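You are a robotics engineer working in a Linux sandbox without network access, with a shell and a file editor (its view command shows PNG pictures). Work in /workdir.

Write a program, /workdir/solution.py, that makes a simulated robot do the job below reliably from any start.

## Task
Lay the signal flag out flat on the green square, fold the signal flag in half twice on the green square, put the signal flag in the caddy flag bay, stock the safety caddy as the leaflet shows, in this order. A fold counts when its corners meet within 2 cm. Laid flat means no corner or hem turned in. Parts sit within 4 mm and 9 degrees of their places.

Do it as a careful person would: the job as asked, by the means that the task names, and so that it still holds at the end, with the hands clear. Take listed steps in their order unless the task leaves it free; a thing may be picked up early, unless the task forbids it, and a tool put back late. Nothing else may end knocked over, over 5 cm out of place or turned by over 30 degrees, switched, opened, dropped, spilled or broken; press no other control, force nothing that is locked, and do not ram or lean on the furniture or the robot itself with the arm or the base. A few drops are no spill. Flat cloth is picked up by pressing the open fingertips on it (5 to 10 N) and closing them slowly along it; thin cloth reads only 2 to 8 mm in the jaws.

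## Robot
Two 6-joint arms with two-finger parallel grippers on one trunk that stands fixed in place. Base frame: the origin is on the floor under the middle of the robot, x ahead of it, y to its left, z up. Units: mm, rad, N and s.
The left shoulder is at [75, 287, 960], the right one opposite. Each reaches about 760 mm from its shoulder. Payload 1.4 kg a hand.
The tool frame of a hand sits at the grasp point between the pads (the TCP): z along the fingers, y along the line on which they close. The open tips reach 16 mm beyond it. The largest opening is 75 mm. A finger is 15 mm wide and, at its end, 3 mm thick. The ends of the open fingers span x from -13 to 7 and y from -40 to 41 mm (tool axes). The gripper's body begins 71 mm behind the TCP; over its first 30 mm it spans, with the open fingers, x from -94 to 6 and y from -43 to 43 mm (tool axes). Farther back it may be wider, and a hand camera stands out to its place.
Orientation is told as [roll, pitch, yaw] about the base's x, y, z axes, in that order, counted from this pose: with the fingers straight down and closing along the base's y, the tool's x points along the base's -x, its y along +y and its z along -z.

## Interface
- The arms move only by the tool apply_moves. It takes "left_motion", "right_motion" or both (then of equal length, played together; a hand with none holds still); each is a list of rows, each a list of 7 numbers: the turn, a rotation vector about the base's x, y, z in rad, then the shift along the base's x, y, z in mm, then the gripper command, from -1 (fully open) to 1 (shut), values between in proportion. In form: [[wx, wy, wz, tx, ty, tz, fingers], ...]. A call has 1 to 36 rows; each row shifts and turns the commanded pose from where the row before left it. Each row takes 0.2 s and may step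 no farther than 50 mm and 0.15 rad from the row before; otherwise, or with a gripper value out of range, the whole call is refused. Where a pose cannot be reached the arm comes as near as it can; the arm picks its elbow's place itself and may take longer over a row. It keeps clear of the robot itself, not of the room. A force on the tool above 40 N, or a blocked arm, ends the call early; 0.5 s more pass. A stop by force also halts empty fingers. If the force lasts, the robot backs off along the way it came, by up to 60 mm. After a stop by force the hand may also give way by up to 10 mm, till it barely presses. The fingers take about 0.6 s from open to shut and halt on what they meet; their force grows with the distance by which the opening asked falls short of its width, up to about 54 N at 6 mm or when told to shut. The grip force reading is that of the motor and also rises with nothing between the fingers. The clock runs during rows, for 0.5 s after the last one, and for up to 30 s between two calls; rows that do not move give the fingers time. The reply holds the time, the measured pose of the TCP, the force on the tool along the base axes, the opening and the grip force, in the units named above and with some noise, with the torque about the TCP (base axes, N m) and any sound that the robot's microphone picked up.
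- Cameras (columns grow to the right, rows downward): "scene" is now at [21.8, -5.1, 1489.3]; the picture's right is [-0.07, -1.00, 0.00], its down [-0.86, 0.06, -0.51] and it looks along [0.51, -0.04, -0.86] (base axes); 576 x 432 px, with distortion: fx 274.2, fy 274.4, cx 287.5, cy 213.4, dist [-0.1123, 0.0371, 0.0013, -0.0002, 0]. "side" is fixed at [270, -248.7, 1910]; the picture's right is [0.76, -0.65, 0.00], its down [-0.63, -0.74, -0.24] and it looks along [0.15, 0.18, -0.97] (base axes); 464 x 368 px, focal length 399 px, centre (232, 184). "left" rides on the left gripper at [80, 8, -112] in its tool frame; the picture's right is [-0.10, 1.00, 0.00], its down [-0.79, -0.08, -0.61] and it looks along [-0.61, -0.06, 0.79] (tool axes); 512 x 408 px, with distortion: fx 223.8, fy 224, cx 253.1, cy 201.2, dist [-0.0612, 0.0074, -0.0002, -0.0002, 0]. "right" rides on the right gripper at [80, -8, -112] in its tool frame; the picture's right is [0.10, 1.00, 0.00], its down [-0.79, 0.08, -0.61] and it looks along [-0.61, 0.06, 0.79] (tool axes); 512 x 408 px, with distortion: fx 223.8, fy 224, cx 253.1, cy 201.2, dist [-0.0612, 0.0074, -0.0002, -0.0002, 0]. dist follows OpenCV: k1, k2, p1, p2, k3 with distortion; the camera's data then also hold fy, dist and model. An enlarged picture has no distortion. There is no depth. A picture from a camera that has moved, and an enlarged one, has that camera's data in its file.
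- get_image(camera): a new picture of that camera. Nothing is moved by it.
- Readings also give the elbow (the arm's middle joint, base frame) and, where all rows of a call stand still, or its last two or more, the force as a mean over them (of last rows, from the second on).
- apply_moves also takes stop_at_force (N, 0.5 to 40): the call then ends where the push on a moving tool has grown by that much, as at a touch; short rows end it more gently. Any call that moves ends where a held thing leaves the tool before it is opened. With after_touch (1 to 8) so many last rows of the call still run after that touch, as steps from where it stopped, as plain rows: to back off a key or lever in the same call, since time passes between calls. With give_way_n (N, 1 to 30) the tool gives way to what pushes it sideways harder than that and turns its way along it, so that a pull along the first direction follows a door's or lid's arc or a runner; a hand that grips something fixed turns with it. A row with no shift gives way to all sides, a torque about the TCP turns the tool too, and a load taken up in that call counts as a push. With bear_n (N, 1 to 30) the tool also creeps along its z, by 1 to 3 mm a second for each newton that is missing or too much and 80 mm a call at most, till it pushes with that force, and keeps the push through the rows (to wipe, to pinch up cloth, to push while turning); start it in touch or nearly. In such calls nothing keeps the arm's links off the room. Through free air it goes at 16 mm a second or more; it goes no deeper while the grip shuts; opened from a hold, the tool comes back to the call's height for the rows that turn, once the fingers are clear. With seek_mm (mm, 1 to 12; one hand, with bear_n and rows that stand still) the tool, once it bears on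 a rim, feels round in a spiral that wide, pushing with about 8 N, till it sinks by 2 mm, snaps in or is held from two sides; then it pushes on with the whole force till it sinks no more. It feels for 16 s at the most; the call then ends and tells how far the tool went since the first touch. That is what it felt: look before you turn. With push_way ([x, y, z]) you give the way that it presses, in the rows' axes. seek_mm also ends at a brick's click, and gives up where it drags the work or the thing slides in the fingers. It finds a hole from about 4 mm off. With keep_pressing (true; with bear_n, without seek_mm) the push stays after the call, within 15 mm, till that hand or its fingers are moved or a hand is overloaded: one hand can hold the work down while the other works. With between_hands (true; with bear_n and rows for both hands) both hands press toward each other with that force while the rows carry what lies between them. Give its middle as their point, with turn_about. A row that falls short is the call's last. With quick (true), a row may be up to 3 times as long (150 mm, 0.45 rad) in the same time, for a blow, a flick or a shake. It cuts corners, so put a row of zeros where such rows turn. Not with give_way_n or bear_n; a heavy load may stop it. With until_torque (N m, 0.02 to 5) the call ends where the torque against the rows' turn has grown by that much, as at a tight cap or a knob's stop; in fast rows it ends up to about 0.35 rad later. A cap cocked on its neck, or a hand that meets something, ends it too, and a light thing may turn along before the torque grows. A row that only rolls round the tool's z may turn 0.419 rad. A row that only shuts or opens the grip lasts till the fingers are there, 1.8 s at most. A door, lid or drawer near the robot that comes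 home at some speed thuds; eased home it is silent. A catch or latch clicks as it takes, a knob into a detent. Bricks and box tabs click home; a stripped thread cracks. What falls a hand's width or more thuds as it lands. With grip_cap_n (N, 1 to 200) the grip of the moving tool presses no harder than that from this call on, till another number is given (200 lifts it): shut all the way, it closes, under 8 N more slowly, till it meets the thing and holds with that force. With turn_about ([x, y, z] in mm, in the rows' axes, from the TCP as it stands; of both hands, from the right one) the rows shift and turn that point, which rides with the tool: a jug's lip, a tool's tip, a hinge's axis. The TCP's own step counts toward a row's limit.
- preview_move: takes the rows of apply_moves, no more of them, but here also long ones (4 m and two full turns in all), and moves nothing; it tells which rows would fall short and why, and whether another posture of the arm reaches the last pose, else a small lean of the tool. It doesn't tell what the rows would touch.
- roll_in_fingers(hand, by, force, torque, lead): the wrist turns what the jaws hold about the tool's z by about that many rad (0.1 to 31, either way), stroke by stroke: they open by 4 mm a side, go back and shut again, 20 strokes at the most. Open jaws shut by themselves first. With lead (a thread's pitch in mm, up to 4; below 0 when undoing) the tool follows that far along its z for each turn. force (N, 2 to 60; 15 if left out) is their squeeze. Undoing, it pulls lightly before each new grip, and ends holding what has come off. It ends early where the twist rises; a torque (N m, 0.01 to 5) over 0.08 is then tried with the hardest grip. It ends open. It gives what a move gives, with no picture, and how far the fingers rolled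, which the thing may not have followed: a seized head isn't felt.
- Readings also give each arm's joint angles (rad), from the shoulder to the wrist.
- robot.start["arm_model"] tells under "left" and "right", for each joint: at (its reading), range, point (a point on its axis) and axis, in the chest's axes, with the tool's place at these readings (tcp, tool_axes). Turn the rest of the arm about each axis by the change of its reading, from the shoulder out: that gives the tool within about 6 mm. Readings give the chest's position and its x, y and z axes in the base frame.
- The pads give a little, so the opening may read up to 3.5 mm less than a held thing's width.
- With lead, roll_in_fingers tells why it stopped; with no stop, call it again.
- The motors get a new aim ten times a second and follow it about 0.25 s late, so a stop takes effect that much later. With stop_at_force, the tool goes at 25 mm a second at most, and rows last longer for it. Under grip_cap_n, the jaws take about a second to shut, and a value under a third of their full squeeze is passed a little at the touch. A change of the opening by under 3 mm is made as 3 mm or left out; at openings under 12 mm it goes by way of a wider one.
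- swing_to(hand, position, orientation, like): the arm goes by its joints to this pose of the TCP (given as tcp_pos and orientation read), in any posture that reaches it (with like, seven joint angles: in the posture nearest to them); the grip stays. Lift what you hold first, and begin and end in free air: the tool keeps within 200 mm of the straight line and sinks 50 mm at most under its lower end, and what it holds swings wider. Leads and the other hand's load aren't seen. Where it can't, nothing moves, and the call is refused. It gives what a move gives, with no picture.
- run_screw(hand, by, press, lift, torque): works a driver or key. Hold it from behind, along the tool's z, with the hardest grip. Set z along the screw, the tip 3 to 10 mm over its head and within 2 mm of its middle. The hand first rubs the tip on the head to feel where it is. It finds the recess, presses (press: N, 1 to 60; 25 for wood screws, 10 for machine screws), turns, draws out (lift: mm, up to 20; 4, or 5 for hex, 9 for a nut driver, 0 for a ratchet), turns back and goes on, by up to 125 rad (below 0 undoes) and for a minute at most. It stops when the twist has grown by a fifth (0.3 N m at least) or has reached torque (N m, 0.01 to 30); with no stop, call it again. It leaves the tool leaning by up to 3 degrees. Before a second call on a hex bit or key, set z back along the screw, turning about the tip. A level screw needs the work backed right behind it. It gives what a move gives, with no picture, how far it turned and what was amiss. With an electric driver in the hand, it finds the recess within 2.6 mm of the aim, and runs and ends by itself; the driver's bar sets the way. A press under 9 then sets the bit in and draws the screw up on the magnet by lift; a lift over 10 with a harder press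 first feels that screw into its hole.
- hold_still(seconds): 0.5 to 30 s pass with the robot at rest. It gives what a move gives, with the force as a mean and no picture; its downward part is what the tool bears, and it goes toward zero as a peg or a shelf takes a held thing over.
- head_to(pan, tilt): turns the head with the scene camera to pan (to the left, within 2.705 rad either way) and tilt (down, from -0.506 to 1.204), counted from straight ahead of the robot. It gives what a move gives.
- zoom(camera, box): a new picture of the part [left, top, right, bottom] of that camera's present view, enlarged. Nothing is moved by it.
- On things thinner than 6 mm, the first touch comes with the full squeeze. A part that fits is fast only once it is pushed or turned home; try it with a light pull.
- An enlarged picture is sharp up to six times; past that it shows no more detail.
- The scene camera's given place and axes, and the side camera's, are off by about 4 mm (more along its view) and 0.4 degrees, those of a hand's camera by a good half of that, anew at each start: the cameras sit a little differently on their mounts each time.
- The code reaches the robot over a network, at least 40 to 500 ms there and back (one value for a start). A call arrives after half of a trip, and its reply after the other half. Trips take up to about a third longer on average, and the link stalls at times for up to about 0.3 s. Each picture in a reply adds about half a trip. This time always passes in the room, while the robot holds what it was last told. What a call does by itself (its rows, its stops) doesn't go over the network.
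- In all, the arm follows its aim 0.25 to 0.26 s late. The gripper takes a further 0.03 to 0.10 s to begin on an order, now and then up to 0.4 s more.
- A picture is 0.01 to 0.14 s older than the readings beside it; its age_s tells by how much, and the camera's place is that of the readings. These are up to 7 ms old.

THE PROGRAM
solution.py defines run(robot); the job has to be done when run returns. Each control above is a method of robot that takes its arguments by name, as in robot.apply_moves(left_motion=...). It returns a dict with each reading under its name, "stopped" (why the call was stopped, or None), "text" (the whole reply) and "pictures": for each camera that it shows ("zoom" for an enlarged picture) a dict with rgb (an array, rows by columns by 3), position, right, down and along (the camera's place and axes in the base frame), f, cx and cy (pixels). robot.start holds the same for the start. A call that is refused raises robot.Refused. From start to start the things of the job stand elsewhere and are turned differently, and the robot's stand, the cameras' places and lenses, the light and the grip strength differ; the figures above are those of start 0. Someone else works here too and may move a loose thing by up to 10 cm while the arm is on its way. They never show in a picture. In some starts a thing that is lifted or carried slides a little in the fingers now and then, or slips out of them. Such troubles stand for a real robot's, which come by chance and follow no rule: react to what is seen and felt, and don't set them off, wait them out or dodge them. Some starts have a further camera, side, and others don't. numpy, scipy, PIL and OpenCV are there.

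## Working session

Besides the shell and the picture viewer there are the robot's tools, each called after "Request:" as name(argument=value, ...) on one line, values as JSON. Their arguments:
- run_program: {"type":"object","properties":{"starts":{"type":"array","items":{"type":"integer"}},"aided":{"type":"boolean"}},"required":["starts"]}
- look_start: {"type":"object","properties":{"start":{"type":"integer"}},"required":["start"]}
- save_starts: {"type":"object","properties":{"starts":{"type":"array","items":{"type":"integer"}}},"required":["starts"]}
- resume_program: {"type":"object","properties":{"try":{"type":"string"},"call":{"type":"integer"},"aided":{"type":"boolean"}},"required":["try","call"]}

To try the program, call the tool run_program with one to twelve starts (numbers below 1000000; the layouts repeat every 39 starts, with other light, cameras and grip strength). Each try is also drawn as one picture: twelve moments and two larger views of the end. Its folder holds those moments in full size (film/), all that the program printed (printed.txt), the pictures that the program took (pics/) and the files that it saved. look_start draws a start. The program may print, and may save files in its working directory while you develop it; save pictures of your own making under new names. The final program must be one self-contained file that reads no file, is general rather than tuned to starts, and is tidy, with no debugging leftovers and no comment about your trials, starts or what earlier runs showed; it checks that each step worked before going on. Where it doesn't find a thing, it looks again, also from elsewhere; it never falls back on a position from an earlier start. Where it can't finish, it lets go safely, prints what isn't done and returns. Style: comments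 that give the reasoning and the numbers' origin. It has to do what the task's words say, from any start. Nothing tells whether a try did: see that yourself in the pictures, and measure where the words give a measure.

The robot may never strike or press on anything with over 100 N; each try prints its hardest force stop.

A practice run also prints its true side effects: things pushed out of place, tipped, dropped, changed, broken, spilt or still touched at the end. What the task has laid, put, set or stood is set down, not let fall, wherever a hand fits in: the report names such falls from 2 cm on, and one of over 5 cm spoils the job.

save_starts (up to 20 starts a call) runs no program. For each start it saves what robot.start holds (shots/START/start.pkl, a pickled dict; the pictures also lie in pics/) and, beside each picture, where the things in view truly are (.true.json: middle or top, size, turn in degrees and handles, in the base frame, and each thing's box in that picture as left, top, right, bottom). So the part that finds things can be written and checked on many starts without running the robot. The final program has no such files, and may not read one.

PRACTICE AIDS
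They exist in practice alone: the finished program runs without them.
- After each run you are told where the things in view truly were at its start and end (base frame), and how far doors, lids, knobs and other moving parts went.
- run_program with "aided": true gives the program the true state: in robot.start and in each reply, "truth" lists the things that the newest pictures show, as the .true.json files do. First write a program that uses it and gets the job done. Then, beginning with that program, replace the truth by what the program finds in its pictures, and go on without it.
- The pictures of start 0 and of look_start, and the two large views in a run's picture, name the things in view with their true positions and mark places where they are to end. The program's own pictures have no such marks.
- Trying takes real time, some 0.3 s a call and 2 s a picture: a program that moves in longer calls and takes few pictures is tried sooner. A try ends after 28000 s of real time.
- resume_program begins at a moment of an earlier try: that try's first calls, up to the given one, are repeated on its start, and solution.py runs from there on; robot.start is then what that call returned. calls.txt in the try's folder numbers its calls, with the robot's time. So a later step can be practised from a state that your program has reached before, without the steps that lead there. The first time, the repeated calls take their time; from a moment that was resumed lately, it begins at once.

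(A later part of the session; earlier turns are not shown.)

```bash
cd /workdir; cat src/20_arm.py; cat src/30_bench.py
```

```text
# ---------------------------------------------------------------------------
# The arms
# ---------------------------------------------------------------------------
# Links and joint ranges as robot.start["arm_model"] gives them. The angles used here are
# azimuth, shoulder, elbow, wrist pitch, wrist roll and spin, all 0 with the upper arm
# upright, the forearm level and the fingers straight down.
ARM_BASE = {"left": np.array([60.0, 300.0, 960.0]), "right": np.array([60.0, -300.0, 960.0])}
LINKS = np.array([[20.0, 0, 0], [0, 0, 264.0], [245.0, 0, 60.0], [0, 0, -74.0], [-44.0, 0, -166.3]])
JOINT_LOW = np.array([-2.5, -1.536, -1.33, -3.107, -1.536, -2.059])   # -1.33: elbow straight
JOINT_HIGH = np.array([2.5, 2.059, 1.483, -0.035, 1.536, 2.059])
FINGERS_DOWN = np.diag([-1.0, 1.0, -1.0])
FULL_GAP = 75.0
TIP_IN_TOOL = np.array([-3.0, 0.0, 16.0])     # midway between the fingertips


def tool_axes(yaw, tilt=0.0, spin=0.0):
    """Fingers down, leaned forward by tilt along the heading yaw, and spun about their axis."""
    return turn([0, 0, yaw]) @ turn([0, -tilt, 0]) @ turn([0, 0, spin]) @ FINGERS_DOWN


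def tcp_for(tip, R):
    """The TCP's place that puts the fingertips at a point."""
    return tip - R @ TIP_IN_TOOL


def chain(side, q):
    """Places of shoulder, elbow, the two wrist joints and the TCP, and the tool's axes."""
    turns = [[0, 0, q[0]], [0, q[1], 0], [0, q[2], 0], [0, q[3], 0]]
    p, R, points = ARM_BASE[side], np.eye(3), []
    for step, link in zip([*map(turn, turns), turn([q[4], 0, 0]) @ turn([0, 0, q[5]])], LINKS):
        R = R @ step
        p = p + R @ link
        points.append(p)
    return np.array(points), R @ FINGERS_DOWN


def joint_angles(side, p, R):
    """Elbow-up angles for a TCP pose; the elbow is left straight where it is out of reach."""
    wrist = p - R @ FINGERS_DOWN @ LINKS[4] - ARM_BASE[side]
    azimuth = heading(wrist)
    m = turn([0, 0, -azimuth]) @ R @ FINGERS_DOWN
    pitch, roll = math.atan2(m[0, 2], m[2, 2]), -math.asin(np.clip(m[1, 2], -1, 1))
    spin = math.atan2(m[1, 0], m[1, 1])
    out = math.hypot(*wrist[:2]) - LINKS[0, 0] - LINKS[3, 2] * math.sin(pitch)
    rise = wrist[2] - LINKS[3, 2] * math.cos(pitch)
    upper, fore, span = LINKS[1, 2], length(LINKS[2]), math.hypot(out, rise)
    at_shoulder = math.acos(np.clip((upper ** 2 + span ** 2 - fore ** 2) / (2 * upper * span), -1, 1))
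    at_elbow = math.acos(np.clip((upper ** 2 + fore ** 2 - span ** 2) / (2 * upper * fore), -1, 1))
    shoulder = math.atan2(out, rise) - at_shoulder
    elbow = math.pi / 2 + math.atan2(LINKS[2, 2], LINKS[2, 0]) - at_elbow
    return np.array([azimuth, shoulder, elbow, pitch - shoulder - elbow, roll, spin])


class Calibration:
    """How the true pose of a hand differs from its reading, learnt from its camera.

    The 21 numbers: zero errors of the six joints, sag of the three that bear weight, and a
    turn and shift each at the tool and at the arm's base."""

    SPREAD = np.r_[[0.015] * 3, [0.06] * 3, [0.002, 0.003, 0.012],
                   [0.015] * 3, [5.0] * 3, [0.006] * 3, [18.0] * 3]
    # Play in the joints: how well a pose repeats (rad, mm).
    PLAY = np.r_[[0.003] * 3, [0.8] * 3]

    def __init__(self, side):
        self.side, self.x, self.sightings = side, np.zeros(21), []
        self.covariance = np.eye(21)        # in units of SPREAD

    def posture(self, p, R):
        """What the model needs of a reading: joint angles, levers of the weight, pose."""
        q = joint_angles(self.side, p, R)
        points, axes = chain(self.side, q)
        out = (points - points[0])[:, :2] @ toward(q[0]) / 100
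        hand = 0.7 * out[3] + 0.3 * out[4]      # about where the hand's weight acts
        levers = np.array([1.1 * out[1] + 0.6 * out[2] + 1.5 * hand,
                           0.6 * (out[2] - out[1]) + 1.5 * (hand - out[1]), 1.5 * (hand - out[2])])
        return q, levers, p - points[4], turn(turn_of(R @ axes.T))

    def predict(self, x, posture):
        q, levers, rest_p, rest_R = posture
        points, R = chain(self.side, q + x[:6] + np.r_[0, x[6:9] * levers, 0, 0])
        p, R = points[4] + rest_p + R @ x[12:15], rest_R @ R @ turn(x[9:12])
        base, lean = ARM_BASE[self.side], turn(x[15:18])
        return base + lean @ (p - base) + x[18:], lean @ R

    def true(self, p, R):
        return self.predict(self.x, self.posture(p, R))

    def reading(self, p, R):
        """The reading at which the hand truly has this pose."""
        read_p, read_R = p, turn(turn_of(R))
        for _ in range(4):
            got_p, got_R = self.true(read_p, read_R)
            read_p, read_R = read_p + p - got_p, turn(turn_of(R @ got_R.T)) @ read_R
        return read_p, read_R

    def learn(self, read, true, information):
        """Add a sighting: the reading, the true pose, and how firmly the picture fixed that
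        pose (information matrix of a turn about the TCP and a shift)."""
        softened = information - information @ np.linalg.solve(
            information + np.diag(self.PLAY ** -2), information)
        values, vectors = np.linalg.eigh(softened)
        weights = (vectors * np.sqrt(np.maximum(values, 0))).T
        self.sightings = self.sightings[-59:] + [(self.posture(*read), true, weights)]

        def misses(scaled):
            rows = [scaled]
            for posture, (true_p, true_R), weights in self.sightings:
                p, R = self.predict(scaled * self.SPREAD, posture)
                rows.append(weights @ np.r_[cv2.Rodrigues(R @ true_R.T)[0].ravel(), p - true_p])
            return np.concatenate(rows)

        best = least_squares(misses, self.x / self.SPREAD, loss="soft_l1", f_scale=2.5, max_nfev=6)
        self.x, self.covariance = self.SPREAD * best.x, np.linalg.inv(best.jac.T @ best.jac)

    def doubt(self, p, R):
        """Covariance of the true pose at a reading, as a turn about the TCP and a shift."""
        posture = self.posture(p, R)
        (p, R), *moved = (self.predict(self.x + step, posture)
                          for step in np.vstack([np.zeros(21), np.diag(self.SPREAD)]) * 0.01)
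        slopes = 100 * np.array([np.r_[turn_of(axes @ R.T), spot - p] for spot, axes in moved])
        return slopes.T @ self.covariance @ slopes + np.diag(self.PLAY ** 2)


class Arm:
    """One arm. Poses passed in and out are true poses; readings stay inside."""

    def __init__(self, robot, side):
        self.robot, self.side = robot, side
        self.calibration = Calibration(side)
        self.note(robot.start)
        self.aim = self.read            # the commanded pose, which rows go on from
        self.opening = self.gap
        self.lens = View(robot.start["pictures"][side])
        self.mount = self.read[1].T @ (self.lens.p - self.read[0]), self.read[1].T @ self.lens.R

    def note(self, reply):
        def value(name):
            return np.array(reply[f"{self.side}_{name}"], float)

        axes = Rotation.from_euler("xyz", value("orientation")).as_matrix() @ FINGERS_DOWN
        self.read = value("tcp_pos"), axes
        self.gap, self.force = float(value("finger_gap")), value("wrist_force")
        self.torque = value("ft_torque")
        if f"{self.side}_mean force" in reply:
            self.force = value("mean force")

    @property
    def pose(self):
        return self.calibration.true(*self.read)

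    @property
    def aimed(self):
        return self.calibration.true(*self.aim)

    def azimuth(self, p):
        return heading(p[:2] - ARM_BASE[self.side][:2])

    def slack(self, p, R):
        """How far (rad) the joints stay from their limits at a pose; not over 0 if out of reach."""
        q = joint_angles(self.side, *self.calibration.reading(p, R))
        room = np.minimum(q - JOINT_LOW, JOINT_HIGH - q)
        # A straightening elbow loses reach and stiffness long before its limit.
        return float(min(room.min(), 0.3 * (q[2] - JOINT_LOW[2])))

    def leaned(self, p, R, pivot=TIP_IN_TOOL, slack=0.1):
        """The pose itself if it is well in reach. Else the tool leans forward about a point
        of its own, just far enough: that brings the wrist nearer and unbends it."""
        azimuth = self.azimuth(p)
        axis = np.array([math.sin(azimuth), -math.cos(azimuth), 0])
        best = (-np.inf, p, R)
        for angle in np.radians(np.arange(0, 80, 1.5)):
            axes = turn(axis * angle) @ R
            spot = p + (R - axes) @ pivot
            room = self.slack(spot, axes)
            if room > best[0]:
                best = (room, spot, axes)
            if room > slack:
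                break
        return best[1:]

    def level_axes(self, spots, closing):
        """The most upright, least spun axes that reach all these spots on the bench with both
        fingertips level, closing along a heading."""
        yaws = sorted((closing - math.pi / 2, closing + math.pi / 2),
                      key=lambda yaw: abs(wrap(yaw - self.azimuth(spots[0]))))
        choices = [tool_axes(yaw, tilt) for tilt in np.radians(np.arange(0, 46, 3)) for yaw in yaws]
        return max(choices, key=lambda R: min(0.13, *(
            self.slack(tcp_for(at_height(xy, 5), R), R) for xy in spots)))

    def row(self, pose, opening):
        """The row that takes the commanded pose to this reading."""
        (p, R), fingers = pose, np.clip(1 - 2 * opening / FULL_GAP, -1, 1)
        row = [*turn_of(R @ self.aim[1].T), *(p - self.aim[0]), fingers]
        self.aim, self.opening = pose, opening
        return [float(value) for value in row]

    def play(self, poses, openings=None, **options):
        return play({self: (poses, openings or [self.opening] * len(poses))}, **options)

    def follow(self, way, opening=None, **options):
        return follow({self: way}, openings=None if opening is None else {self: opening}, **options)

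    def sweep(self, start, goal, parts=6):
        """Poses from start to goal on an arc round the arm's base. The wrist joints go
        straight from one angle to the other, so none runs into its limit on the way."""
        ends = []
        for p, R in (start, goal):
            q = joint_angles(self.side, p, R)
            offset = p - ARM_BASE[self.side]
            ends.append(np.r_[heading(offset), length(offset[:2]), p[2], q[0], q[1:4].sum(), q[4:]])
        way = []
        for share in np.arange(1, parts + 1) / parts:
            bearing, out, z, azimuth, pitch, roll, spin = ends[0] + share * (ends[1] - ends[0])
            R = turn([0, 0, azimuth]) @ turn([0, pitch, 0]) @ turn([roll, 0, 0]) @ turn([0, 0, spin])
            way.append((np.r_[ARM_BASE[self.side][:2] + out * toward(bearing), z], R @ FINGERS_DOWN))
        return way

    def go(self, p, R, **options):
        return self.follow([(np.asarray(p, float), R)], **options)

    def travel(self, p, R, opening=None, clear=90.0):
        """Rise until the fingertips are so far over the bench, swing across, and go to a pose."""
        start, axes = self.aimed
        z = TABLE + clear + TIP_IN_TOOL[2]
        start, above = (np.r_[spot[:2], max(spot[2], z)] for spot in (start, p))
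        parts = math.ceil(length(above - start) / 90 + 0.01)
        return self.follow([(start, axes), *self.sweep((start, axes), (above, R), parts), (p, R)],
                           step=48, opening=opening)

    def shift(self, by, step=10.0, rest=0, **options):
        return ease({self: by}, max(1, math.ceil(length(by) / step)), rest=rest, **options)

    def fingers(self, opening, rows=4, rest=2, **options):
        openings = list(np.linspace(self.opening, opening, rows + 1)[1:]) + [opening] * rest
        return self.play([self.aim] * len(openings), openings, **options)

    def rest(self, seconds=0.5):
        self.note(self.robot.hold_still(seconds=seconds))

    @property
    def tip(self):
        p, R = self.pose
        return p + R @ TIP_IN_TOOL

    def resume_from_reading(self):
        """In free air, after a call that moved the command by itself."""
        self.aim = self.read[0], self.aim[1]

    def settle(self, p, R, tolerance=1.5, tries=3):
        """Friction leaves the hand up to 4 mm from its command: steer that out."""
        goal_p, goal_R = self.calibration.reading(np.asarray(p, float), R)
        for _ in range(tries):
            off, twist = goal_p - self.read[0], turn_of(goal_R @ self.read[1].T)
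            if length(off) < tolerance and length(twist) < 0.02:
                break
            off, twist = off * min(1, 15 / (length(off) + 1e-9)), np.clip(twist, -0.05, 0.05)
            self.play([(self.aim[0] + 0.8 * off, turn(0.6 * twist) @ self.aim[1])] * 3)

    def camera_pose(self, p, R):
        return p + R @ self.mount[0], R @ self.mount[1]

    def hand_pose(self, view):
        R = view.R @ self.mount[1].T
        return view.p - R @ self.mount[0], R


def between(a, b, share):
    """The pose at a share of the straight way from pose a to pose b."""
    return a[0] + (b[0] - a[0]) * share, turn(turn_of(b[1] @ a[1].T) * share) @ a[1]


def divide(a, b, step):
    """Rows that take some arms from poses a to poses b, at most step mm a row. A row may
    turn 0.15 rad; slow moves turn more slowly too."""
    count = max(max(length(b[arm][0] - a[arm][0]) / step,
                    length(turn_of(b[arm][1] @ a[arm][1].T)) / min(0.14, step / 120)) for arm in a)
    count = max(1, math.ceil(count))
    return [{arm: between(a[arm], b[arm], k / count) for arm in a} for k in range(1, count + 1)]


def play(plans, longest=49.0, **options):
    """Run arms together through their readings and openings, {arm: (poses, openings)}.
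    Gives why they stopped early, or None."""
    rows, last = [], {arm: arm.aim for arm in plans}
    for k in range(len(next(iter(plans.values()))[0])):
        goal = {arm: poses[k] for arm, (poses, _) in plans.items()}
        rows += [{arm: (row[arm], plans[arm][1][k]) for arm in plans} for row in divide(last, goal, longest)]
        last = goal
    for first in range(0, len(rows), 36):
        part = rows[first:first + 36]
        motions = {f"{arm.side}_motion": [arm.row(*row[arm]) for row in part] for arm in plans}
        reply = next(iter(plans)).robot.apply_moves(**motions, **options)
        why = reply["stopped"] or ("out of reach" if "out of reach" in reply["text"] else None)
        for arm in plans:
            arm.note(reply)
            if why:
                # The command now lies about as far along the rows as the tool got.
                _, R = min((row[arm][0] for row in part), key=lambda pose: length(pose[0] - arm.read[0]))
                arm.aim = arm.read[0], R if length(turn_of(R @ arm.read[1].T)) < 0.04 else arm.read[1]
        if why:
            LOG("STOPPED", why)
            return why
    return None


def ease(shifts, rows, opening=None, rest=1, **options):
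    """Shift the commands of some arms evenly over some rows, and their openings with them."""
    shares = np.r_[np.arange(1, rows + 1) / rows, np.ones(rest)]
    return play({arm: ([(arm.aim[0] + k * np.asarray(by, float), arm.aim[1]) for k in shares],
                       [arm.opening + (0 if opening is None else k * (opening - arm.opening)) for k in shares])
                 for arm, by in shifts.items()}, **options)


def follow(ways, step=40.0, openings=None, rest=0, **options):
    """Take arms together through equally many true poses, at most step mm a row, leaning a
    tool where it would be out of reach; then stand still for some rows."""
    at, rows = {arm: arm.aimed for arm in ways}, []
    for poses in zip(*ways.values()):
        goal = dict(zip(ways, poses))
        rows += [{arm: arm.calibration.reading(*arm.leaned(*row[arm], slack=0.07)) for arm in ways}
                 for row in divide(at, goal, step)]
        at = goal
    rows += rows[-1:] * rest
    return play({arm: ([row[arm] for row in rows], [(openings or {}).get(arm, arm.opening)] * len(rows))
                 for arm in ways}, longest=min(49.0, 1.5 * step), **options)


# ---------------------------------------------------------------------------
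# The bench as the cameras show it
# ---------------------------------------------------------------------------
# What the gripper hides from its own camera at any opening, as (right, down) over depth.
GRIPPER_IN_VIEW = np.array([[-0.36, -0.2], [0.36, -0.2], [0.95, 0.35], [0.95, 1.2], [-0.95, 1.2], [-0.95, 0.35]])


class Bench:
    """Knows where the green square and the caddy are, and takes calibrated pictures."""

    def __init__(self, robot):
        self.robot = robot
        self.left, self.right = Arm(robot, "left"), Arm(robot, "right")
        self.head_error = np.zeros(6)
        self.square = self.caddy = self.head = self.gaze = None

    def park(self, arm):
        """Lift a hand and take it to the side, out of the head camera's view of the bench."""
        spot = np.array([110.0, 620.0 if arm is self.left else -620.0, TABLE + 240])
        if length(arm.aimed[0] - spot) > 10:
            arm.travel(spot, tool_axes(arm.azimuth(spot), 0.25), clear=110 if arm is self.left else 190)

    def mounted(self, view):
        """A head picture, its pose corrected for how the camera sits on its mount."""
        return view.nudged(np.r_[view.R @ self.head_error[:3], view.R @ self.head_error[3:]])

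    def face(self, pan, tilt=1.0):
        if self.gaze != (pan, tilt):
            self.gaze = pan, tilt
            self.robot.head_to(pan=pan, tilt=tilt)
            self.left.rest()        # a picture may be 0.14 s older than the pose told with it

    def overview(self):
        self.head = self.mounted(View(self.robot.get_image(camera="scene")["pictures"]["scene"]))
        return self.head

    def enlarge(self, camera, wide, points):
        """An enlarged picture of the part of a camera's wide view that holds the points."""
        uv = wide.project(np.reshape(points, (-1, 3)))
        half = np.minimum(np.maximum(np.ptp(uv, axis=0) / 2 + 4, 24), wide.size / 2)
        middle = np.clip((uv.min(0) + uv.max(0)) / 2, half, wide.size - half)
        box = [int(v) for v in (*(middle - half), *(middle + half))]
        return View(self.robot.zoom(camera=camera, box=box)["pictures"]["zoom"])

    def close_up(self, points):
        """An enlarged picture of these points from the head, its pose corrected."""
        return self.mounted(self.enlarge("scene", self.head, points))

    @staticmethod
    def spot_square(view):
        plan = Plan(view, (100, -800), (900, 800), 0, 5.0)
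        green, wood = plan.mask(GREEN), plan.mask(WOOD)
        pose, score = plan.best_match(
            [(green, lambda own: 2.0 * within(own, SQUARE) - within(own, SQUARE, 40)),
             (wood, lambda own: -1.0 * within(own, SQUARE))], np.radians(np.arange(-88, 92, 2)), 330)
        # The flag hides up to three quarters of it.
        return pose if score > 0.12 * np.prod(SQUARE) else None

    @staticmethod
    def spot_caddy(view):
        plan = Plan(view, (100, -800), (900, 800), FOAM, 5.0)
        foam_size, foam_middle = (122, 224), (95, 0)

        def rim(own):
            return within(own, CADDY, 2) & ~within(own, foam_size, 0, foam_middle)

        pose, score = plan.best_match(
            [(plan.mask(ORANGE), lambda own: 1.0 * rim(own)),
             (plan.mask(DARK), lambda own: 1.0 * within(own, foam_size, 0, foam_middle)),
             (plan.mask(WOOD, GREEN), lambda own: -1.0 * within(own, CADDY))],
            np.radians(np.arange(-180, 180, 3)), 210)
        return pose if score > 0.3 * np.prod(CADDY) else None

    def survey(self):
        """Find square and caddy. Their known sizes on the level bench also show how the head
        camera sits on its mount (off by about 4 mm and 0.4 degrees)."""
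        for pan, tilt in ((-0.12, 1.0), (0.25, 0.95), (-0.45, 0.95), (0.0, 0.75)):
            self.face(pan, tilt)
            wide = self.overview()
            square, caddy = self.spot_square(wide), self.spot_caddy(wide)
            if square is None or caddy is None:
                continue
            of_square = self.close_up(at_height(placed(square, box_corners(SQUARE, 25)), 0))
            of_caddy = self.close_up(at_height(placed(caddy, box_corners(CADDY, 30)), 20))

            def scene(x):
                return [(of_square.nudged(x), square_outline(x[6:9])),
                        (of_caddy.nudged(x), caddy_outline(x[9:], wide.p))]

            fit = Fit(scene, np.r_[np.zeros(6), square, caddy],
                      np.r_[[0.007] * 3, [4.0] * 3, [30, 30, 0.1] * 2], reaches=(20, 14, 9, 5, 3, 2))
            if fit.agreeing > 300:
                self.head_error = np.r_[fit.x[:3] @ wide.R, fit.x[3:6] @ wide.R]
                self.square, self.caddy = fit.x[6:9], fit.x[9:]
                return
        raise Failed("the green square and the caddy were not found")

    def hand_view(self, arm, points=None):
        """A picture from a hand, enlarged if points are given, posed by the calibration.
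        Also gives the hand's reading at that moment."""
        if points is None:
            view = View(self.robot.get_image(camera=arm.side)["pictures"][arm.side])
        else:
            wide = arm.lens.at(*arm.camera_pose(*arm.pose))
            view = self.enlarge(arm.side, wide, points)
        read = arm.hand_pose(view)
        return view.at(*arm.camera_pose(*arm.calibration.true(*read))), read

    def rough_turn(self, view):
        """Before any calibration a hand is off by up to 7 degrees. Try turns of its camera
        until the colours on and round square and caddy fall into place."""
        grid = np.stack(np.meshgrid(np.arange(-240, 241, 12.0), np.arange(-240, 241, 12.0)), -1).reshape(-1, 2)
        patches = [(self.caddy, within(grid, BAY, -4, BAY_MIDDLE), FOAM, ORANGE),
                   (self.caddy, within(grid, (110, 215), 0, (95, 0)), FOAM, DARK),
                   (self.caddy, within(grid, (20, 234), 0, (180, 0)), RIM, WOOD),
                   (self.square, within(grid, SQUARE, -4) & ~within(grid, SQUARE, -30), 0, GREEN),
                   (self.square, within(grid, SQUARE, 30) & ~within(grid, SQUARE, 4), 0, WOOD)]
        points = np.vstack([at_height(placed(pose, grid[part]), height) for pose, part, height, _ in patches])
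        wanted = np.concatenate([np.full(part.sum(), colour) for _, part, _, colour in patches])

        def score(twist):
            seen = sample(view.classes, view.nudged(np.r_[twist, 0, 0, 0]).project(points), smooth=False)
            return (seen == wanted).sum() - 3 * ((seen != wanted) & np.isin(seen, (WOOD, ORANGE, GREEN))).sum()

        best = np.zeros(3)
        for spacing in np.radians([2.0, 0.7]):
            ticks = spacing * np.arange(-4, 5)
            best = max(best + np.stack(np.meshgrid(ticks, ticks, ticks), -1).reshape(-1, 3), key=score)
        return best

    def sight(self, arm):
        """Measure a hand's true pose against square and caddy and teach its calibration."""
        view, read = self.hand_view(arm)
        view.hide(GRIPPER_IN_VIEW * view.f + view.centre)
        of_caddy = caddy_outline(self.caddy, view.p)
        outline, tcp = square_outline(self.square) + of_caddy, arm.hand_pose(view)[0]
        # The fit runs in units of twice the calibration's own doubt.
        scale = 2 * np.linalg.cholesky(arm.calibration.doubt(*read))

        def posed(x):
            twist, shift = np.split(scale @ x, 2)
            return view.at(tcp + turn(twist) @ (view.p - tcp) + shift, turn(twist) @ view.R)

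        unsure = length(scale[:3]) > 0.04
        starts = [np.zeros(6)]
        if unsure:
            twist = self.rough_turn(view)
            starts.append(np.linalg.solve(scale, np.r_[twist, np.cross(twist, tcp - view.p)]))
        fit = max((Fit(lambda x: [(posed(x), outline)], np.zeros(6), np.ones(6), first=first,
                       reaches=(14, 10, 7, 5, 3, 2) if unsure else (8, 5, 3, 2)) for first in starts),
                  key=lambda fit: fit.agreeing)
        # A false match leaves most of the caddy's edges that are in view unmet.
        in_view = (sample(view.classes, posed(fit.x).project(of_caddy.points), smooth=False) > 0).sum()
        good = fit.agreeing > max(40, 0.75 * fit.found.sum(), 0.5 * in_view) and length(fit.x) < 3
        LOG("sight", arm.side, tcp, "%d/%d/%d:%.1f%s" % (fit.agreeing, fit.found.sum(), in_view, length(fit.x), "u" * unsure), np.degrees((scale @ fit.x)[:3]), (scale @ fit.x)[3:])
        if good:
            back = np.linalg.inv(scale)
            arm.calibration.learn(read, arm.hand_pose(posed(fit.x)), back.T @ fit.information @ back)
        return good

    def least_tilt(self, arm, p, spin=0.0, slack=0.12):
        """The most upright tool axes with which an arm reaches a point."""
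        for tilt in np.radians(np.arange(0, 61, 5)):
            R = tool_axes(arm.azimuth(p), tilt, spin)
            if arm.slack(p, R) > slack:
                break
        return R

    def calibrate(self, arm, stations):
        """Sight the bench from stations (xy, height, spin) until the arm knows its errors."""
        for xy, height, spin in stations:
            p = at_height(xy, height)
            arm.travel(p, self.least_tilt(arm, p, spin), opening=FULL_GAP, clear=110)
            arm.rest()
            self.sight(arm)
        if len(arm.calibration.sightings) < 3:
            raise Failed(f"the {arm.side} hand's camera could not make out the bench")
```

```bash
cd /workdir; cat src/10_geometry.py; cat dev/devhead.py; cat dev/e128.py; cat tools/b.sh
```

```text
# ---------------------------------------------------------------------------
# Geometry and cameras
# ---------------------------------------------------------------------------
def turn(vector):
    """Rotation matrix of a rotation vector."""
    return cv2.Rodrigues(np.asarray(vector, float))[0]


def turn_of(matrix):
    """Rotation vector of a rotation matrix."""
    return Rotation.from_matrix(matrix).as_rotvec()


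def unit(v):
    v = np.asarray(v, float)
    return v / (np.linalg.norm(v, axis=-1, keepdims=True) + 1e-12)


def length(v):
    return float(np.linalg.norm(v))


def wrap(angle, period=2 * math.pi):
    return (angle + period / 2) % period - period / 2


def heading(v):
    return math.atan2(v[1], v[0])


def toward(angle):
    return np.array([math.cos(angle), math.sin(angle)])


def at_height(xy, height):
    """The 3D point(s) at this height over the bench."""
    xy = np.asarray(xy, float)[..., :2]
    return np.concatenate([xy, np.full(xy.shape[:-1] + (1,), TABLE + height)], -1)


def placed(pose, xy):
    """Where points of a thing lie whose pose on the bench is (x, y, yaw)."""
    c, s = math.cos(pose[2]), math.sin(pose[2])
    return np.asarray(xy, float) @ np.array([[c, s], [-s, c]]) + pose[:2]


def local(pose, xy):
    """The inverse of placed()."""
    c, s = math.cos(pose[2]), math.sin(pose[2])
    return (np.asarray(xy, float)[..., :2] - pose[:2]) @ np.array([[c, -s], [s, c]])


def box_corners(size, margin=0.0):
    """Corners of a rectangle, anticlockwise from the far left one."""
    return np.array([[1, 1], [-1, 1], [-1, -1], [1, -1]]) * (np.array(size) / 2 + margin)


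WOOD, ORANGE, GREEN, DARK, RED, YELLOW, PALE, BLUE, OTHER = ANY = range(1, 10)     # 0: not in view


def colour_classes(rgb):
    """Class of each pixel. Hue (degrees) keeps the things apart in any light:
    red 1-8, orange 17-23, wood 30-41, yellow 44-56, green 84-146, blue about 218."""
    smooth = cv2.GaussianBlur(rgb, (0, 0), 0.9).astype(np.float32) / 255
    hue, sat, val = cv2.split(cv2.cvtColor(smooth, cv2.COLOR_RGB2HSV))
    hue = np.where(hue > 330, hue - 360, hue)
    classes = np.full(hue.shape, OTHER, np.uint8)
    classes[(sat < 0.32) & (val < 0.42)] = DARK
    classes[val < 0.13] = DARK
    classes[(sat < 0.3) & (val >= 0.42)] = PALE
    lit = val > 0.18
    classes[lit & (hue > 26) & (hue < 46) & (sat >= 0.32) & (sat < 0.7)] = WOOD
    classes[lit & (hue > 12) & (hue <= 26) & (sat > 0.55)] = ORANGE
    classes[lit & (hue <= 12) & (sat > 0.5)] = RED
    classes[lit & (hue > 36) & (hue < 64) & (sat > np.interp(hue, [40, 46], [0.7, 0.52]))] = YELLOW
    classes[(val > 0.22) & (hue > 68) & (hue < 175) & (sat > 0.12) & (classes != PALE)] = GREEN
    classes[(hue > 68) & (hue < 175) & (sat > 0.12) & (val >= 0.42) & (val < 0.78)] = GREEN
    classes[lit & (hue > 200) & (hue < 245) & (sat > 0.35)] = BLUE
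    return classes


def sample(image, uv, smooth=True):
    """Values of an image at pixel positions of any shape; 0 outside it."""
    flat = np.clip(uv, -1e4, 1e4).reshape(-1, 2).astype(np.float32)
    count = len(flat)
    flat = np.vstack([flat, np.zeros((-count % 256 + 256, 2), np.float32)])  # remap wants a 2D block
    out = cv2.remap(image, flat.reshape(-1, 256, 2), None,
                    cv2.INTER_LINEAR if smooth else cv2.INTER_NEAREST)
    return out.reshape(len(flat), -1)[:count].reshape(uv.shape[:-1] + image.shape[2:])


class View:
    """A picture with its camera: place p and axes R (columns right, down, along)."""

    def __init__(self, picture):
        self.rgb = np.ascontiguousarray(picture["rgb"])
        self.p = np.array(picture["position"], float)
        axes = np.array([picture["right"], picture["down"], picture["along"]], float).T
        self.R = Rotation.from_matrix(axes).as_matrix()
        self.f = np.array([picture["f"], picture.get("fy", picture["f"])], float)
        self.centre = np.array([picture["cx"], picture["cy"]], float)
        self.dist = np.array(picture.get("dist", np.zeros(5)), float)
        self.size = np.array(self.rgb.shape[1::-1])
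        self.classes = colour_classes(self.rgb)
        self.smooth = cv2.GaussianBlur(self.rgb.astype(np.float32), (0, 0), 0.7)

    def at(self, p, R):
        """The same picture, taken to be from another pose."""
        view = copy.copy(self)
        view.p, view.R = p, R
        return view

    def nudged(self, step):
        """The same picture, its camera turned by step[:3] and shifted by step[3:6]."""
        return self.at(self.p + step[3:6], turn(step[:3]) @ self.R)

    def project(self, points):
        q = (np.asarray(points, float) - self.p) @ self.R
        # Points far off the axis are kept out there: the lens model folds them back.
        depth = np.maximum(q[..., 2], 0.5 * np.hypot(q[..., 0], q[..., 1]) + 1e-6)
        x, y = q[..., 0] / depth, q[..., 1] / depth
        k1, k2, p1, p2, k3 = self.dist
        r = x * x + y * y
        bent = np.stack([x * k + 2 * p1 * x * y + p2 * (r + 2 * x * x),
                         y * k + p1 * (r + 2 * y * y) + 2 * p2 * x * y], -1)
        return bent * self.f + self.centre

    def slid_to(self, point, z):
        """The point moved along its line of sight to a level. A thing's size in the picture
        tells its distance to 2 % at best; what it stands on tells it better."""
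        return self.p + (point - self.p) * (z - self.p[2]) / (point[2] - self.p[2])

    def inside(self, uv, border=0):
        return np.all((uv >= border) & (uv <= self.size - 1 - border), -1)

    def hide(self, polygon):
        """Take a polygon (pixels) out of all measurements."""
        cv2.fillPoly(self.classes, [np.round(np.clip(polygon, -1e4, 1e4)).astype(np.int32)], 0)

    def hide_hull(self, points, margin):
        """Hide what lies behind a body that spans these points, and some mm round it."""
        offsets = margin * np.array([self.R[:, :2] @ toward(k * math.pi / 3) for k in range(6)])
        self.hide(cv2.convexHull(self.project(points[:, None] + offsets).reshape(-1, 2).astype(np.float32))[:, 0])


class Plan:
    """A picture redrawn as a map of the level plane at some height; rows run along x."""

    def __init__(self, view, low, high, height, step):
        self.low, self.step = np.array(low, float), step
        self.xy = np.stack(np.meshgrid(np.arange(low[0], high[0], step),
                                       np.arange(low[1], high[1], step), indexing="ij"), -1)
        uv = view.project(at_height(self.xy, height))
        self.rgb = sample(view.smooth, uv)
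        self.classes = sample(view.classes, uv, smooth=False)

    def mask(self, *classes):
        return np.isin(self.classes, classes)

    def best_match(self, layers, yaws, reach):
        """The pose (x, y, yaw) and score at which a pattern fits best.
        Each layer is a mask with a function that weighs the pattern's own points."""
        ticks = np.arange(-round(reach / self.step), round(reach / self.step) + 1) * self.step
        grid = np.stack(np.meshgrid(ticks, ticks, indexing="ij"), -1)
        best = (None, -np.inf)
        for yaw in yaws:
            own = local(np.array([0, 0, yaw]), grid)
            score = sum(cv2.filter2D(mask.astype(np.float32), -1, weigh(own).astype(np.float32),
                                     borderType=cv2.BORDER_CONSTANT) for mask, weigh in layers)
            cell = np.unravel_index(score.argmax(), score.shape)
            if score[cell] * self.step ** 2 > best[1]:
                best = (np.array([*self.xy[cell], yaw]), score[cell] * self.step ** 2)
        return best


def within(own, size, margin=0.0, middle=(0.0, 0.0)):
    """Which points lie in a rectangle."""
    return np.all(np.abs(own - middle) <= np.array(size) / 2 + margin, -1)


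# ---------------------------------------------------------------------------
# Fitting outlines to pictures
# ---------------------------------------------------------------------------
class Outline:
    """Points on edges. Each has the edge's direction, the way out of the thing, and
    the colour classes to be met inside and outside (as bit sets)."""

    def __init__(self, points, along, out, inner, outer):
        self.points = np.asarray(points, float)
        self.along, self.out = (np.broadcast_to(v, self.points.shape) for v in (along, out))
        self.inner, self.outer = (
            np.full(len(points), sum(1 << c for c in classes)) for classes in (inner, outer))

    def __add__(self, other):
        both = copy.copy(self)
        for name, value in vars(self).items():
            setattr(both, name, np.concatenate([value, getattr(other, name)]))
        return both

    def __radd__(self, zero):
        return self


def straight_edge(a, b, inner, outer, count=56):
    """A level edge from a to b with the thing on its left."""
    share = (np.arange(1, count) / count)[:, None]
    along = unit(b - a)
    return Outline(a + share * (b - a), along, np.cross(along, UP), inner, outer)


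def square_outline(pose):
    corners = at_height(placed(pose, box_corners(SQUARE)), 0)
    return sum(straight_edge(corners[i - 1], corners[i], [GREEN], [WOOD]) for i in range(4))


def caddy_outline(pose, eye):
    """The rims of the holes, and the caddy's outline as it shows from the eye."""
    angles = np.arange(32) * math.pi / 16
    out = np.c_[np.cos(angles), np.sin(angles), 0 * angles]
    edges = [Outline(at_height(placed(pose, hole[:2]), FOAM) + hole[2] * out, np.cross(UP, out),
                     out, [DARK, ORANGE], [DARK]) for hole in HOLES.values()]
    corners = placed(pose, box_corners(CADDY))
    for i in range(4):
        a, b = corners[i - 1], corners[i]
        # A wall that faces the eye ends at its foot, any other at its rim.
        faces_eye = np.dot([b[1] - a[1], a[0] - b[0]], eye[:2] - a) > 0
        height = 0 if faces_eye else RIM
        edges.append(straight_edge(at_height(a, height), at_height(b, height), [ORANGE], [WOOD, GREEN]))
    return sum(edges)


def find_edges(view, outline, reach):
    """Look up to reach pixels across each outline point for the edge that it stands for.
    Gives which were found, where (pixels), and the edges' outward normals."""
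    uv = view.project(outline.points)
    along = unit(view.project(outline.points + 0.5 * outline.along) - uv)
    normal = np.c_[along[:, 1], -along[:, 0]]
    outward = view.project(outline.points + 0.5 * outline.out) - uv
    normal *= np.where((normal * outward).sum(1) < 0, -1, 1)[:, None]
    offsets = np.arange(-reach - 4, reach + 4.01, 0.5)
    probes = uv[:, None] + normal[:, None] * offsets[:, None]
    profile = sum(sample(view.smooth, probes + k * along[:, None]) for k in (-1.5, 0, 1.5)) / 3
    slope = 2 * np.linalg.norm(ndimage.gaussian_filter1d(profile, 1.5, axis=1, order=1), axis=2)
    bits = 1 << sample(view.classes, probes, smooth=False).astype(int)
    # The colours are read 3 px (6 probes) to either side, clear of the blur.
    right_colours = ((np.roll(bits, 6, 1) & outline.inner[:, None] > 0)
                     & (np.roll(bits, -6, 1) & outline.outer[:, None] > 0))
    peak = (slope > np.roll(slope, 1, 1)) & (slope >= np.roll(slope, -1, 1)) & (slope > 3.5)
    # Grain makes slopes of up to about 3 levels a pixel; from 12 on an edge is beyond doubt.
    merit = np.where(peak & right_colours & (np.abs(offsets) <= reach),
                     np.minimum(slope, 12) * np.exp(-(offsets / reach) ** 2), 0)
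    best = np.clip(merit.argmax(1), 1, len(offsets) - 2)
    a, b, c = (slope[np.arange(len(uv)), best + k] for k in (-1, 0, 1))
    offset = offsets[best] + np.clip(0.25 * (a - c) / np.minimum(a - 2 * b + c, -1e-6), -0.5, 0.5)
    spot = uv + normal * offset[:, None]
    return (merit.max(1) > 0) & view.inside(spot, 4), spot, normal


class Fit:
    """Fits numbers x so that outlines meet the edges in their pictures.
    scene(x) gives a list of (view, outline); spread tells how far from start x may be.
    The search begins at start, or at first if that is given."""

    PIXEL_NOISE = 0.6   # three times the scatter, as neighbouring points err alike

    def __init__(self, scene, start, spread, reaches=(12, 8, 5, 3, 2), first=None):
        start, spread = np.array(start, float), np.array(spread, float)
        self.x = start if first is None else first
        for reach in reaches:
            edges = [find_edges(view, outline, reach) for view, outline in scene(self.x)]

            def misses(x):
                return np.concatenate([
                    ((view.project(outline.points[found]) - spot[found]) * normal[found]).sum(1)
                    for (view, outline), (found, spot, normal) in zip(scene(x), edges)])

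            for _ in range(3):   # Gauss-Newton; Cauchy weights shut out false edges
                self.miss = misses(self.x)
                slopes = np.array([(misses(self.x + step) - self.miss) * 1e3
                                   for step in np.diag(spread) * 1e-3]).reshape(len(start), -1).T
                weight = 1 / (1 + (self.miss / (0.25 * reach)) ** 2) / self.PIXEL_NOISE ** 2
                firmness = slopes.T @ (slopes * weight[:, None])
                pull = slopes.T @ (weight * self.miss) + (self.x - start) / spread
                self.x = self.x - spread * np.linalg.solve(firmness + np.eye(len(start)), pull)
        self.information = firmness / np.outer(spread, spread)
        self.doubt = spread * np.sqrt(np.diag(np.linalg.inv(firmness + np.eye(len(start)))))
        self.found = np.concatenate([found for found, _, _ in edges])
        self.agreeing = int((np.abs(self.miss) < 1.0).sum())


import pickle, time, os
np.set_printoptions(precision=2,suppress=True,linewidth=190)
T0=time.time()
_log=open('log.txt','w')
class Counted:
    def __init__(s,robot,n=0): s.r=robot; s.n=n; s.start=robot.start; s.Refused=robot.Refused; s.last=None; s.truth={}; s.trace=open('trace.txt','w'); global ROBOT; ROBOT=s
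    def __getattr__(s,k):
        f=getattr(s.r,k)
        def call(**a):
            s.n+=1; r=f(**a); s.last=r
            for t in r.get('truth',[]) or []: s.truth[t['name']]=t
            if 'clock' in r:
                for h in ('left','right'):
                    if h+'_motion' in a or a.get('hand')==h: print(s.n,r['clock'],h,len(a.get(h+'_motion',[])),{x:y for x,y in a.items() if 'motion' not in x},r[h+'_tcp_pos'],r[h+'_orientation'],r[h+'_wrist_force'],r[h+'_ft_torque'],r[h+'_finger_gap'],r[h+'_grip_force'],r['stopped'],[l for l in r['text'].split('\n') if 'sound' in l or 'hear' in l or 'short' in l],file=s.trace,flush=True)
            return r
        return call
ROBOT=None
def LOG(*a): print('%4.0f #%d'%(time.time()-T0,ROBOT.n if ROBOT else 0),*[round(float(x),2) if isinstance(x,(float,np.floating)) else x for x in a],file=_log,flush=True)
def _flat(o):
    if isinstance(o,(list,tuple)): return type(o)(_flat(x) for x in o)
    if isinstance(o,dict): return {k:_flat(v) for k,v in o.items()}
    if isinstance(o,Counted): return {'__robot__':1}
    if type(o).__name__ in globals() and hasattr(o,'__dict__'): return {'__cls__':type(o).__name__,'d':_flat(vars(o))}
    return o
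def _unflat(o):
    if isinstance(o,(list,tuple)): return type(o)(_unflat(x) for x in o)
    if isinstance(o,dict):
        if '__robot__' in o: return ROBOT
        if '__cls__' in o:
            x=object.__new__(globals()[o['__cls__']]); vars(x).update(_unflat(o['d'])); return x
        return {k:_unflat(v) for k,v in o.items()}
    return o
def mark(b,tag=''):
    pickle.dump(_flat(b),open('state_%d.pkl'%ROBOT.n,'wb')); LOG('MARK',tag)
def restore(robot,run,n):
    Counted(robot,n); return _unflat(pickle.load(open('/workdir/runs/%s/state_%d.pkl'%(run,n),'rb')))
def snap(b,pts,tag):
    v=b.close_up(pts); cv2.imwrite('s%03d_%s.png'%(ROBOT.n,tag),v.rgb[:,:,::-1]); t=ROBOT.truth.get('signal flag')
    if t: LOG('snap',tag,str(t['own_corners']).replace('.0','').replace(' ',''),t['top_z'],t['lies_open'])
    return v
def snap_sq(b,tag): return snap(b,np.vstack([at_height(placed(b.square,box_corners(SQUARE,40)),h) for h in (0,120)]),tag)
def snap_at(b,p,tag,r=70): return snap(b,np.array(p)+r*np.array([[1,1,0],[-1,-1,0],[1,-1,0],[-1,1,0]]),tag)
def snap_hand(b,arm,tag):
    v=b.enlarge(arm.side,arm.lens.at(*arm.camera_pose(*arm.pose)),arm.pose[0]+np.array([[-45,-75,-10],[-45,75,-10],[30,0,20]])@(arm.pose[1]@FINGERS_DOWN).T); cv2.imwrite('s%03d_%s.png'%(ROBOT.n,tag),v.rgb[:,:,::-1])
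def snap_side(b,p,tag,r=120):
    v=b.enlarge('side',View(ROBOT.r.get_image(camera='side')['pictures']['side']),np.array(p)+r*np.array([[1,1,0],[-1,-1,0],[1,-1,0],[-1,1,0]])); ROBOT.n+=1; cv2.imwrite('s%03d_%s.png'%(ROBOT.n,tag),v.rgb[:,:,::-1])
def world(b,p):
    "true base-frame point -> the program's frame"
    t=ROBOT.truth['green square']['top']
    return placed(b.square,np.array(p,float)[...,:2]-t[:2])
def start_up(robot):
    b=Bench(Counted(robot)); L,R=b.left,b.right
    b.park(L); b.park(R); b.survey()
    G=lambda x,y:placed(b.square,(x,y))
    b.calibrate(L,[(G(-60,-100),230,0),(G(30,-220),200,0),(G(-150,-200),150,.6),(G(-150,130),160,-.7),(G(60,-150),130,-.3),(G(-40,-330),150,0),(G(-100,0),220,0)])
    b.park(L); C=lambda x,y:placed(b.caddy,(x,y))
    b.calibrate(R,[(C(-60,-60),260,0),(C(40,-100),220,.6),(C(-100,0),160,-.6),(C(60,30),170,0),(C(-60,200),170,0),(C(-140,120),150,.5),(C(20,0),130,0)])
    b.park(R)
    return b
import json,glob
def start_number(robot):
    t={x['name']:x for x in robot.start.get('truth',[])}
    if 'signal flag' not in t: return 0
    c=np.array(t['signal flag']['own_corners'])
    def d(s):
        j=json.load(open('/workdir/shots/%d/pics/000_scene.true.json'%s)); j=j if isinstance(j,list) else j['things']
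        return length(np.array([x for x in j if x['name']=='signal flag'][0]['own_corners'])-c)
    return min(range(39),key=d)
V={}
def _keep(view,tag):
    cv2.imwrite('s%03d_%s.png'%(ROBOT.n,tag),view.rgb[:,:,::-1]); d={k:x for k,x in vars(view).items() if k not in ('rgb','classes','smooth')}
    pickle.dump((d,dict(ROBOT.truth)),open('s%03d_%s.pkl'%(ROBOT.n,tag),'wb'))
def _tc(b):
    t=ROBOT.truth.get('signal flag')
    if not t or 'green square' not in ROBOT.truth: return None,None
    c=np.array(t['own_corners'],float); c[:,:2]=world(b,c); return c,t
def _gaps(c): return {n:int(round(length(c[i]-c[j]))) for n,i,j in (('AD',0,3),('BC',1,2),('AB',0,1),('DC',3,2),('AC',0,2),('BD',1,3))}
def _show(c,t): return ' '.join('%d,%d,%d'%(*p[:2],p[2]-740) for p in np.round(c))+' top %d open %.2f'%(t['top_z']-740,t['lies_open'])
def DEV_spread(b,view,f):
    _keep(view,'spread'); c,t=_tc(b); e=''
    if t:
        u=unit(c[3,:2]-c[0,:2]); e=(f.pose-np.r_[(c[0,:2]+c[3,:2])/2+HOIST*np.array([u[1],-u[0]]),heading(u)])*[1,1,57.3]; e='err %s | %s'%(np.round(e,1),_show(c,t))
    LOG('SPREAD',np.round(f.pose*[1,1,57.3]),'reach',[int(f.reach(x)) for x in (-130,-50,20,90,130)],'flat' if f.flat else '',e)
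def DEV_folded(b,view,f):
    _keep(view,'folded'); c,t=_tc(b)
    LOG('FOLDED',*((np.round(f.pose*[1,1,57.3]),np.round(f.size)) if f.seen else ()),*((_show(c,t),_gaps(c)) if t else ()))
def DEV_truth(b,tag):
    if not ROBOT.truth: return
    v=b.close_up(at_height(placed(b.square,[[-260,-230],[-260,420],[260,420],[260,-230]]),0)); _keep(v,tag.split()[0]); c,t=_tc(b)
    u=unit(c[3,:2]-c[0,:2]); w=np.array([u[1],-u[0]]); LOG('  ',tag,_show(c,t),'Bw %d Cw %d'%((c[1,:2]-c[0,:2])@w,(c[2,:2]-c[0,:2])@w))
def DEV_mark(o,tag): mark(o.bench,tag)
def DEV_strokes(f,k): return V['strokes'](f,k)
def DEV_drop_opening(): return V['drop']
def DEV_bias(): return V['bias']
def DEV_bite(): return V['bite']
def start_up(robot):
    b=Bench(Counted(robot)); L,R=b.left,b.right
    b.park(L); b.park(R); b.survey()
    G=lambda x,y:placed(b.square,(x,y))
    b.calibrate(L,[(G(30,-220),200,0),(G(-40,-330),150,0),(G(60,-150),130,-.3),(G(-60,-100),230,0),(G(-110,-200),150,.6),(G(-110,130),160,-.7),(G(-100,0),220,0),(G(-60,300),170,-1.2),(G(0,250),150,.9)])
    b.park(L); C=lambda x,y:placed(b.caddy,(x,y))
    b.calibrate(R,[(C(-60,-60),260,0),(C(40,-100),220,.6),(C(-100,0),170,-.6),(C(60,30),170,0),(C(-60,200),170,0),(C(-120,120),150,.5),(C(20,0),130,0)])
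    b.park(R)
    return b
def cloth_all(b,stage=0):
    w=FlagWork(b)
    try:
        if stage<1: flag=w.lay_flat(); mark(b,'flat')
        if stage<2: w.fold_lengthwise(flag if stage<1 else w.look()); strip=w.look_folded(); mark(b,'one')
        if stage<3: w.fold_across(strip if stage<2 else w.look_folded()); packet=w.look_folded(); mark(b,'two')
        if V.get('depth'): w.square_up(packet); packet=w.look_folded(); mark(b,'squared')
        w.stow(packet if stage<3 else w.look_folded()); b.park(b.right); b.overview(); v=b.close_up(at_height(placed(b.caddy,box_corners(CADDY,20)),20)); _keep(v,'bay'); c,t=_tc(b); LOG('BAY',_show(c,t),_gaps(c)); mark(b,'stowed')
    except Failed as e: LOG('FAILED',e)
def auto_restore(robot,run,tag):
    "which of a batch's tries is this a resumption of?"
    r=robot.hold_still(seconds=.5); best=None
    for d in glob.glob('/workdir/runs/%s_start*'%run):
        for l in open(d+'/log.txt'):
            if 'MARK '+tag in l:
                n=int(l.split()[1][1:]); Counted(robot,n+1); b=_unflat(pickle.load(open(d+'/state_%d.pkl'%n,'rb')))
                e=length(b.left.read[0]-r['left_tcp_pos'])+length(b.right.read[0]-r['right_tcp_pos'])
                if best is None or e<best[0]: best=e,d,n
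    e,d,n=best; b=restore(robot,os.path.basename(d),n); ROBOT.n+=1; s=int(d.split('start')[-1]); LOG('restored',d,n,e,time.strftime('%H:%M:%S'))
    return b,s
def right_only(robot):
    b=Bench(Counted(robot)); L,R=b.left,b.right
    b.park(L); b.park(R); b.survey(); C=lambda x,y:placed(b.caddy,(x,y))
    b.calibrate(R,[(C(60,-30),190,0),(C(40,-100),220,.6),(C(60,30),170,-.6),(C(-60,200),170,0),(C(-120,120),150,.5),(C(60,0),130,0)])
    return b
def DEV_keep(view,tag,extra=None):
    tag=tag.replace(' ','_'); _keep(view,tag)
    if extra is not None: pickle.dump(extra,open('x%03d_%s.pkl'%(ROBOT.n,tag),'wb'))
def _foot(b,name):
    t=ROBOT.truth.get(name)
    return None if not t else np.r_[world(b,t['centre']),t['foot_top_z'][0]]
def DEV_error(b,name,foot,axis):
    if name not in ROBOT.truth: return ''
    t=ROBOT.truth[name]; m=foot+axis*SHAPES[name].height/2; return 'err %s tilt %d'%(np.round(m-np.r_[world(b,t['centre']),t['centre'][2]],1),t['tilt'])
def DEV_over(b,name):
    if name not in ROBOT.truth: return ''
    t,c=ROBOT.truth[name],ROBOT.truth['safety caddy']; h=placed(np.r_[c['centre'][:2],math.radians(c['yaw']+90)],HOLES[name][:2])
    return 'true %s z %d tilt %d'%(np.round(t['centre'][:2]-h,1),t['foot_top_z'][0]-774,t['tilt'])
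def stock_all(b):
    s=Stock(b)
    try:
        for name in SHAPES: s.stock(name); mark(s,name)
    except Failed as e: LOG('FAILED',e)
    return s
def run(robot):
    n=start_number(robot); b=right_only(robot); R=b.right; LOG('start',n); mark(b,'ready')
    s=Stock(b)
    for name in SHAPES:
        try: s.stock(name); mark(s,name)
        except Failed as e:
            LOG('FAILED',e); t=ROBOT.truth.get(name); LOG('truth',t)
            if R.gap>5 and R.opening==0: break
            s.seated.append(name); s.poses[name]=s.hole(name,FLOOR),UP
    b.park(R); b.overview()
#!/bin/bash
# build a development solution: modules + the given experiment
cd /workdir; cat src/[0-8]*.py dev/devhead.py "$@" > solution.py; python3 -m py_compile solution.py
```

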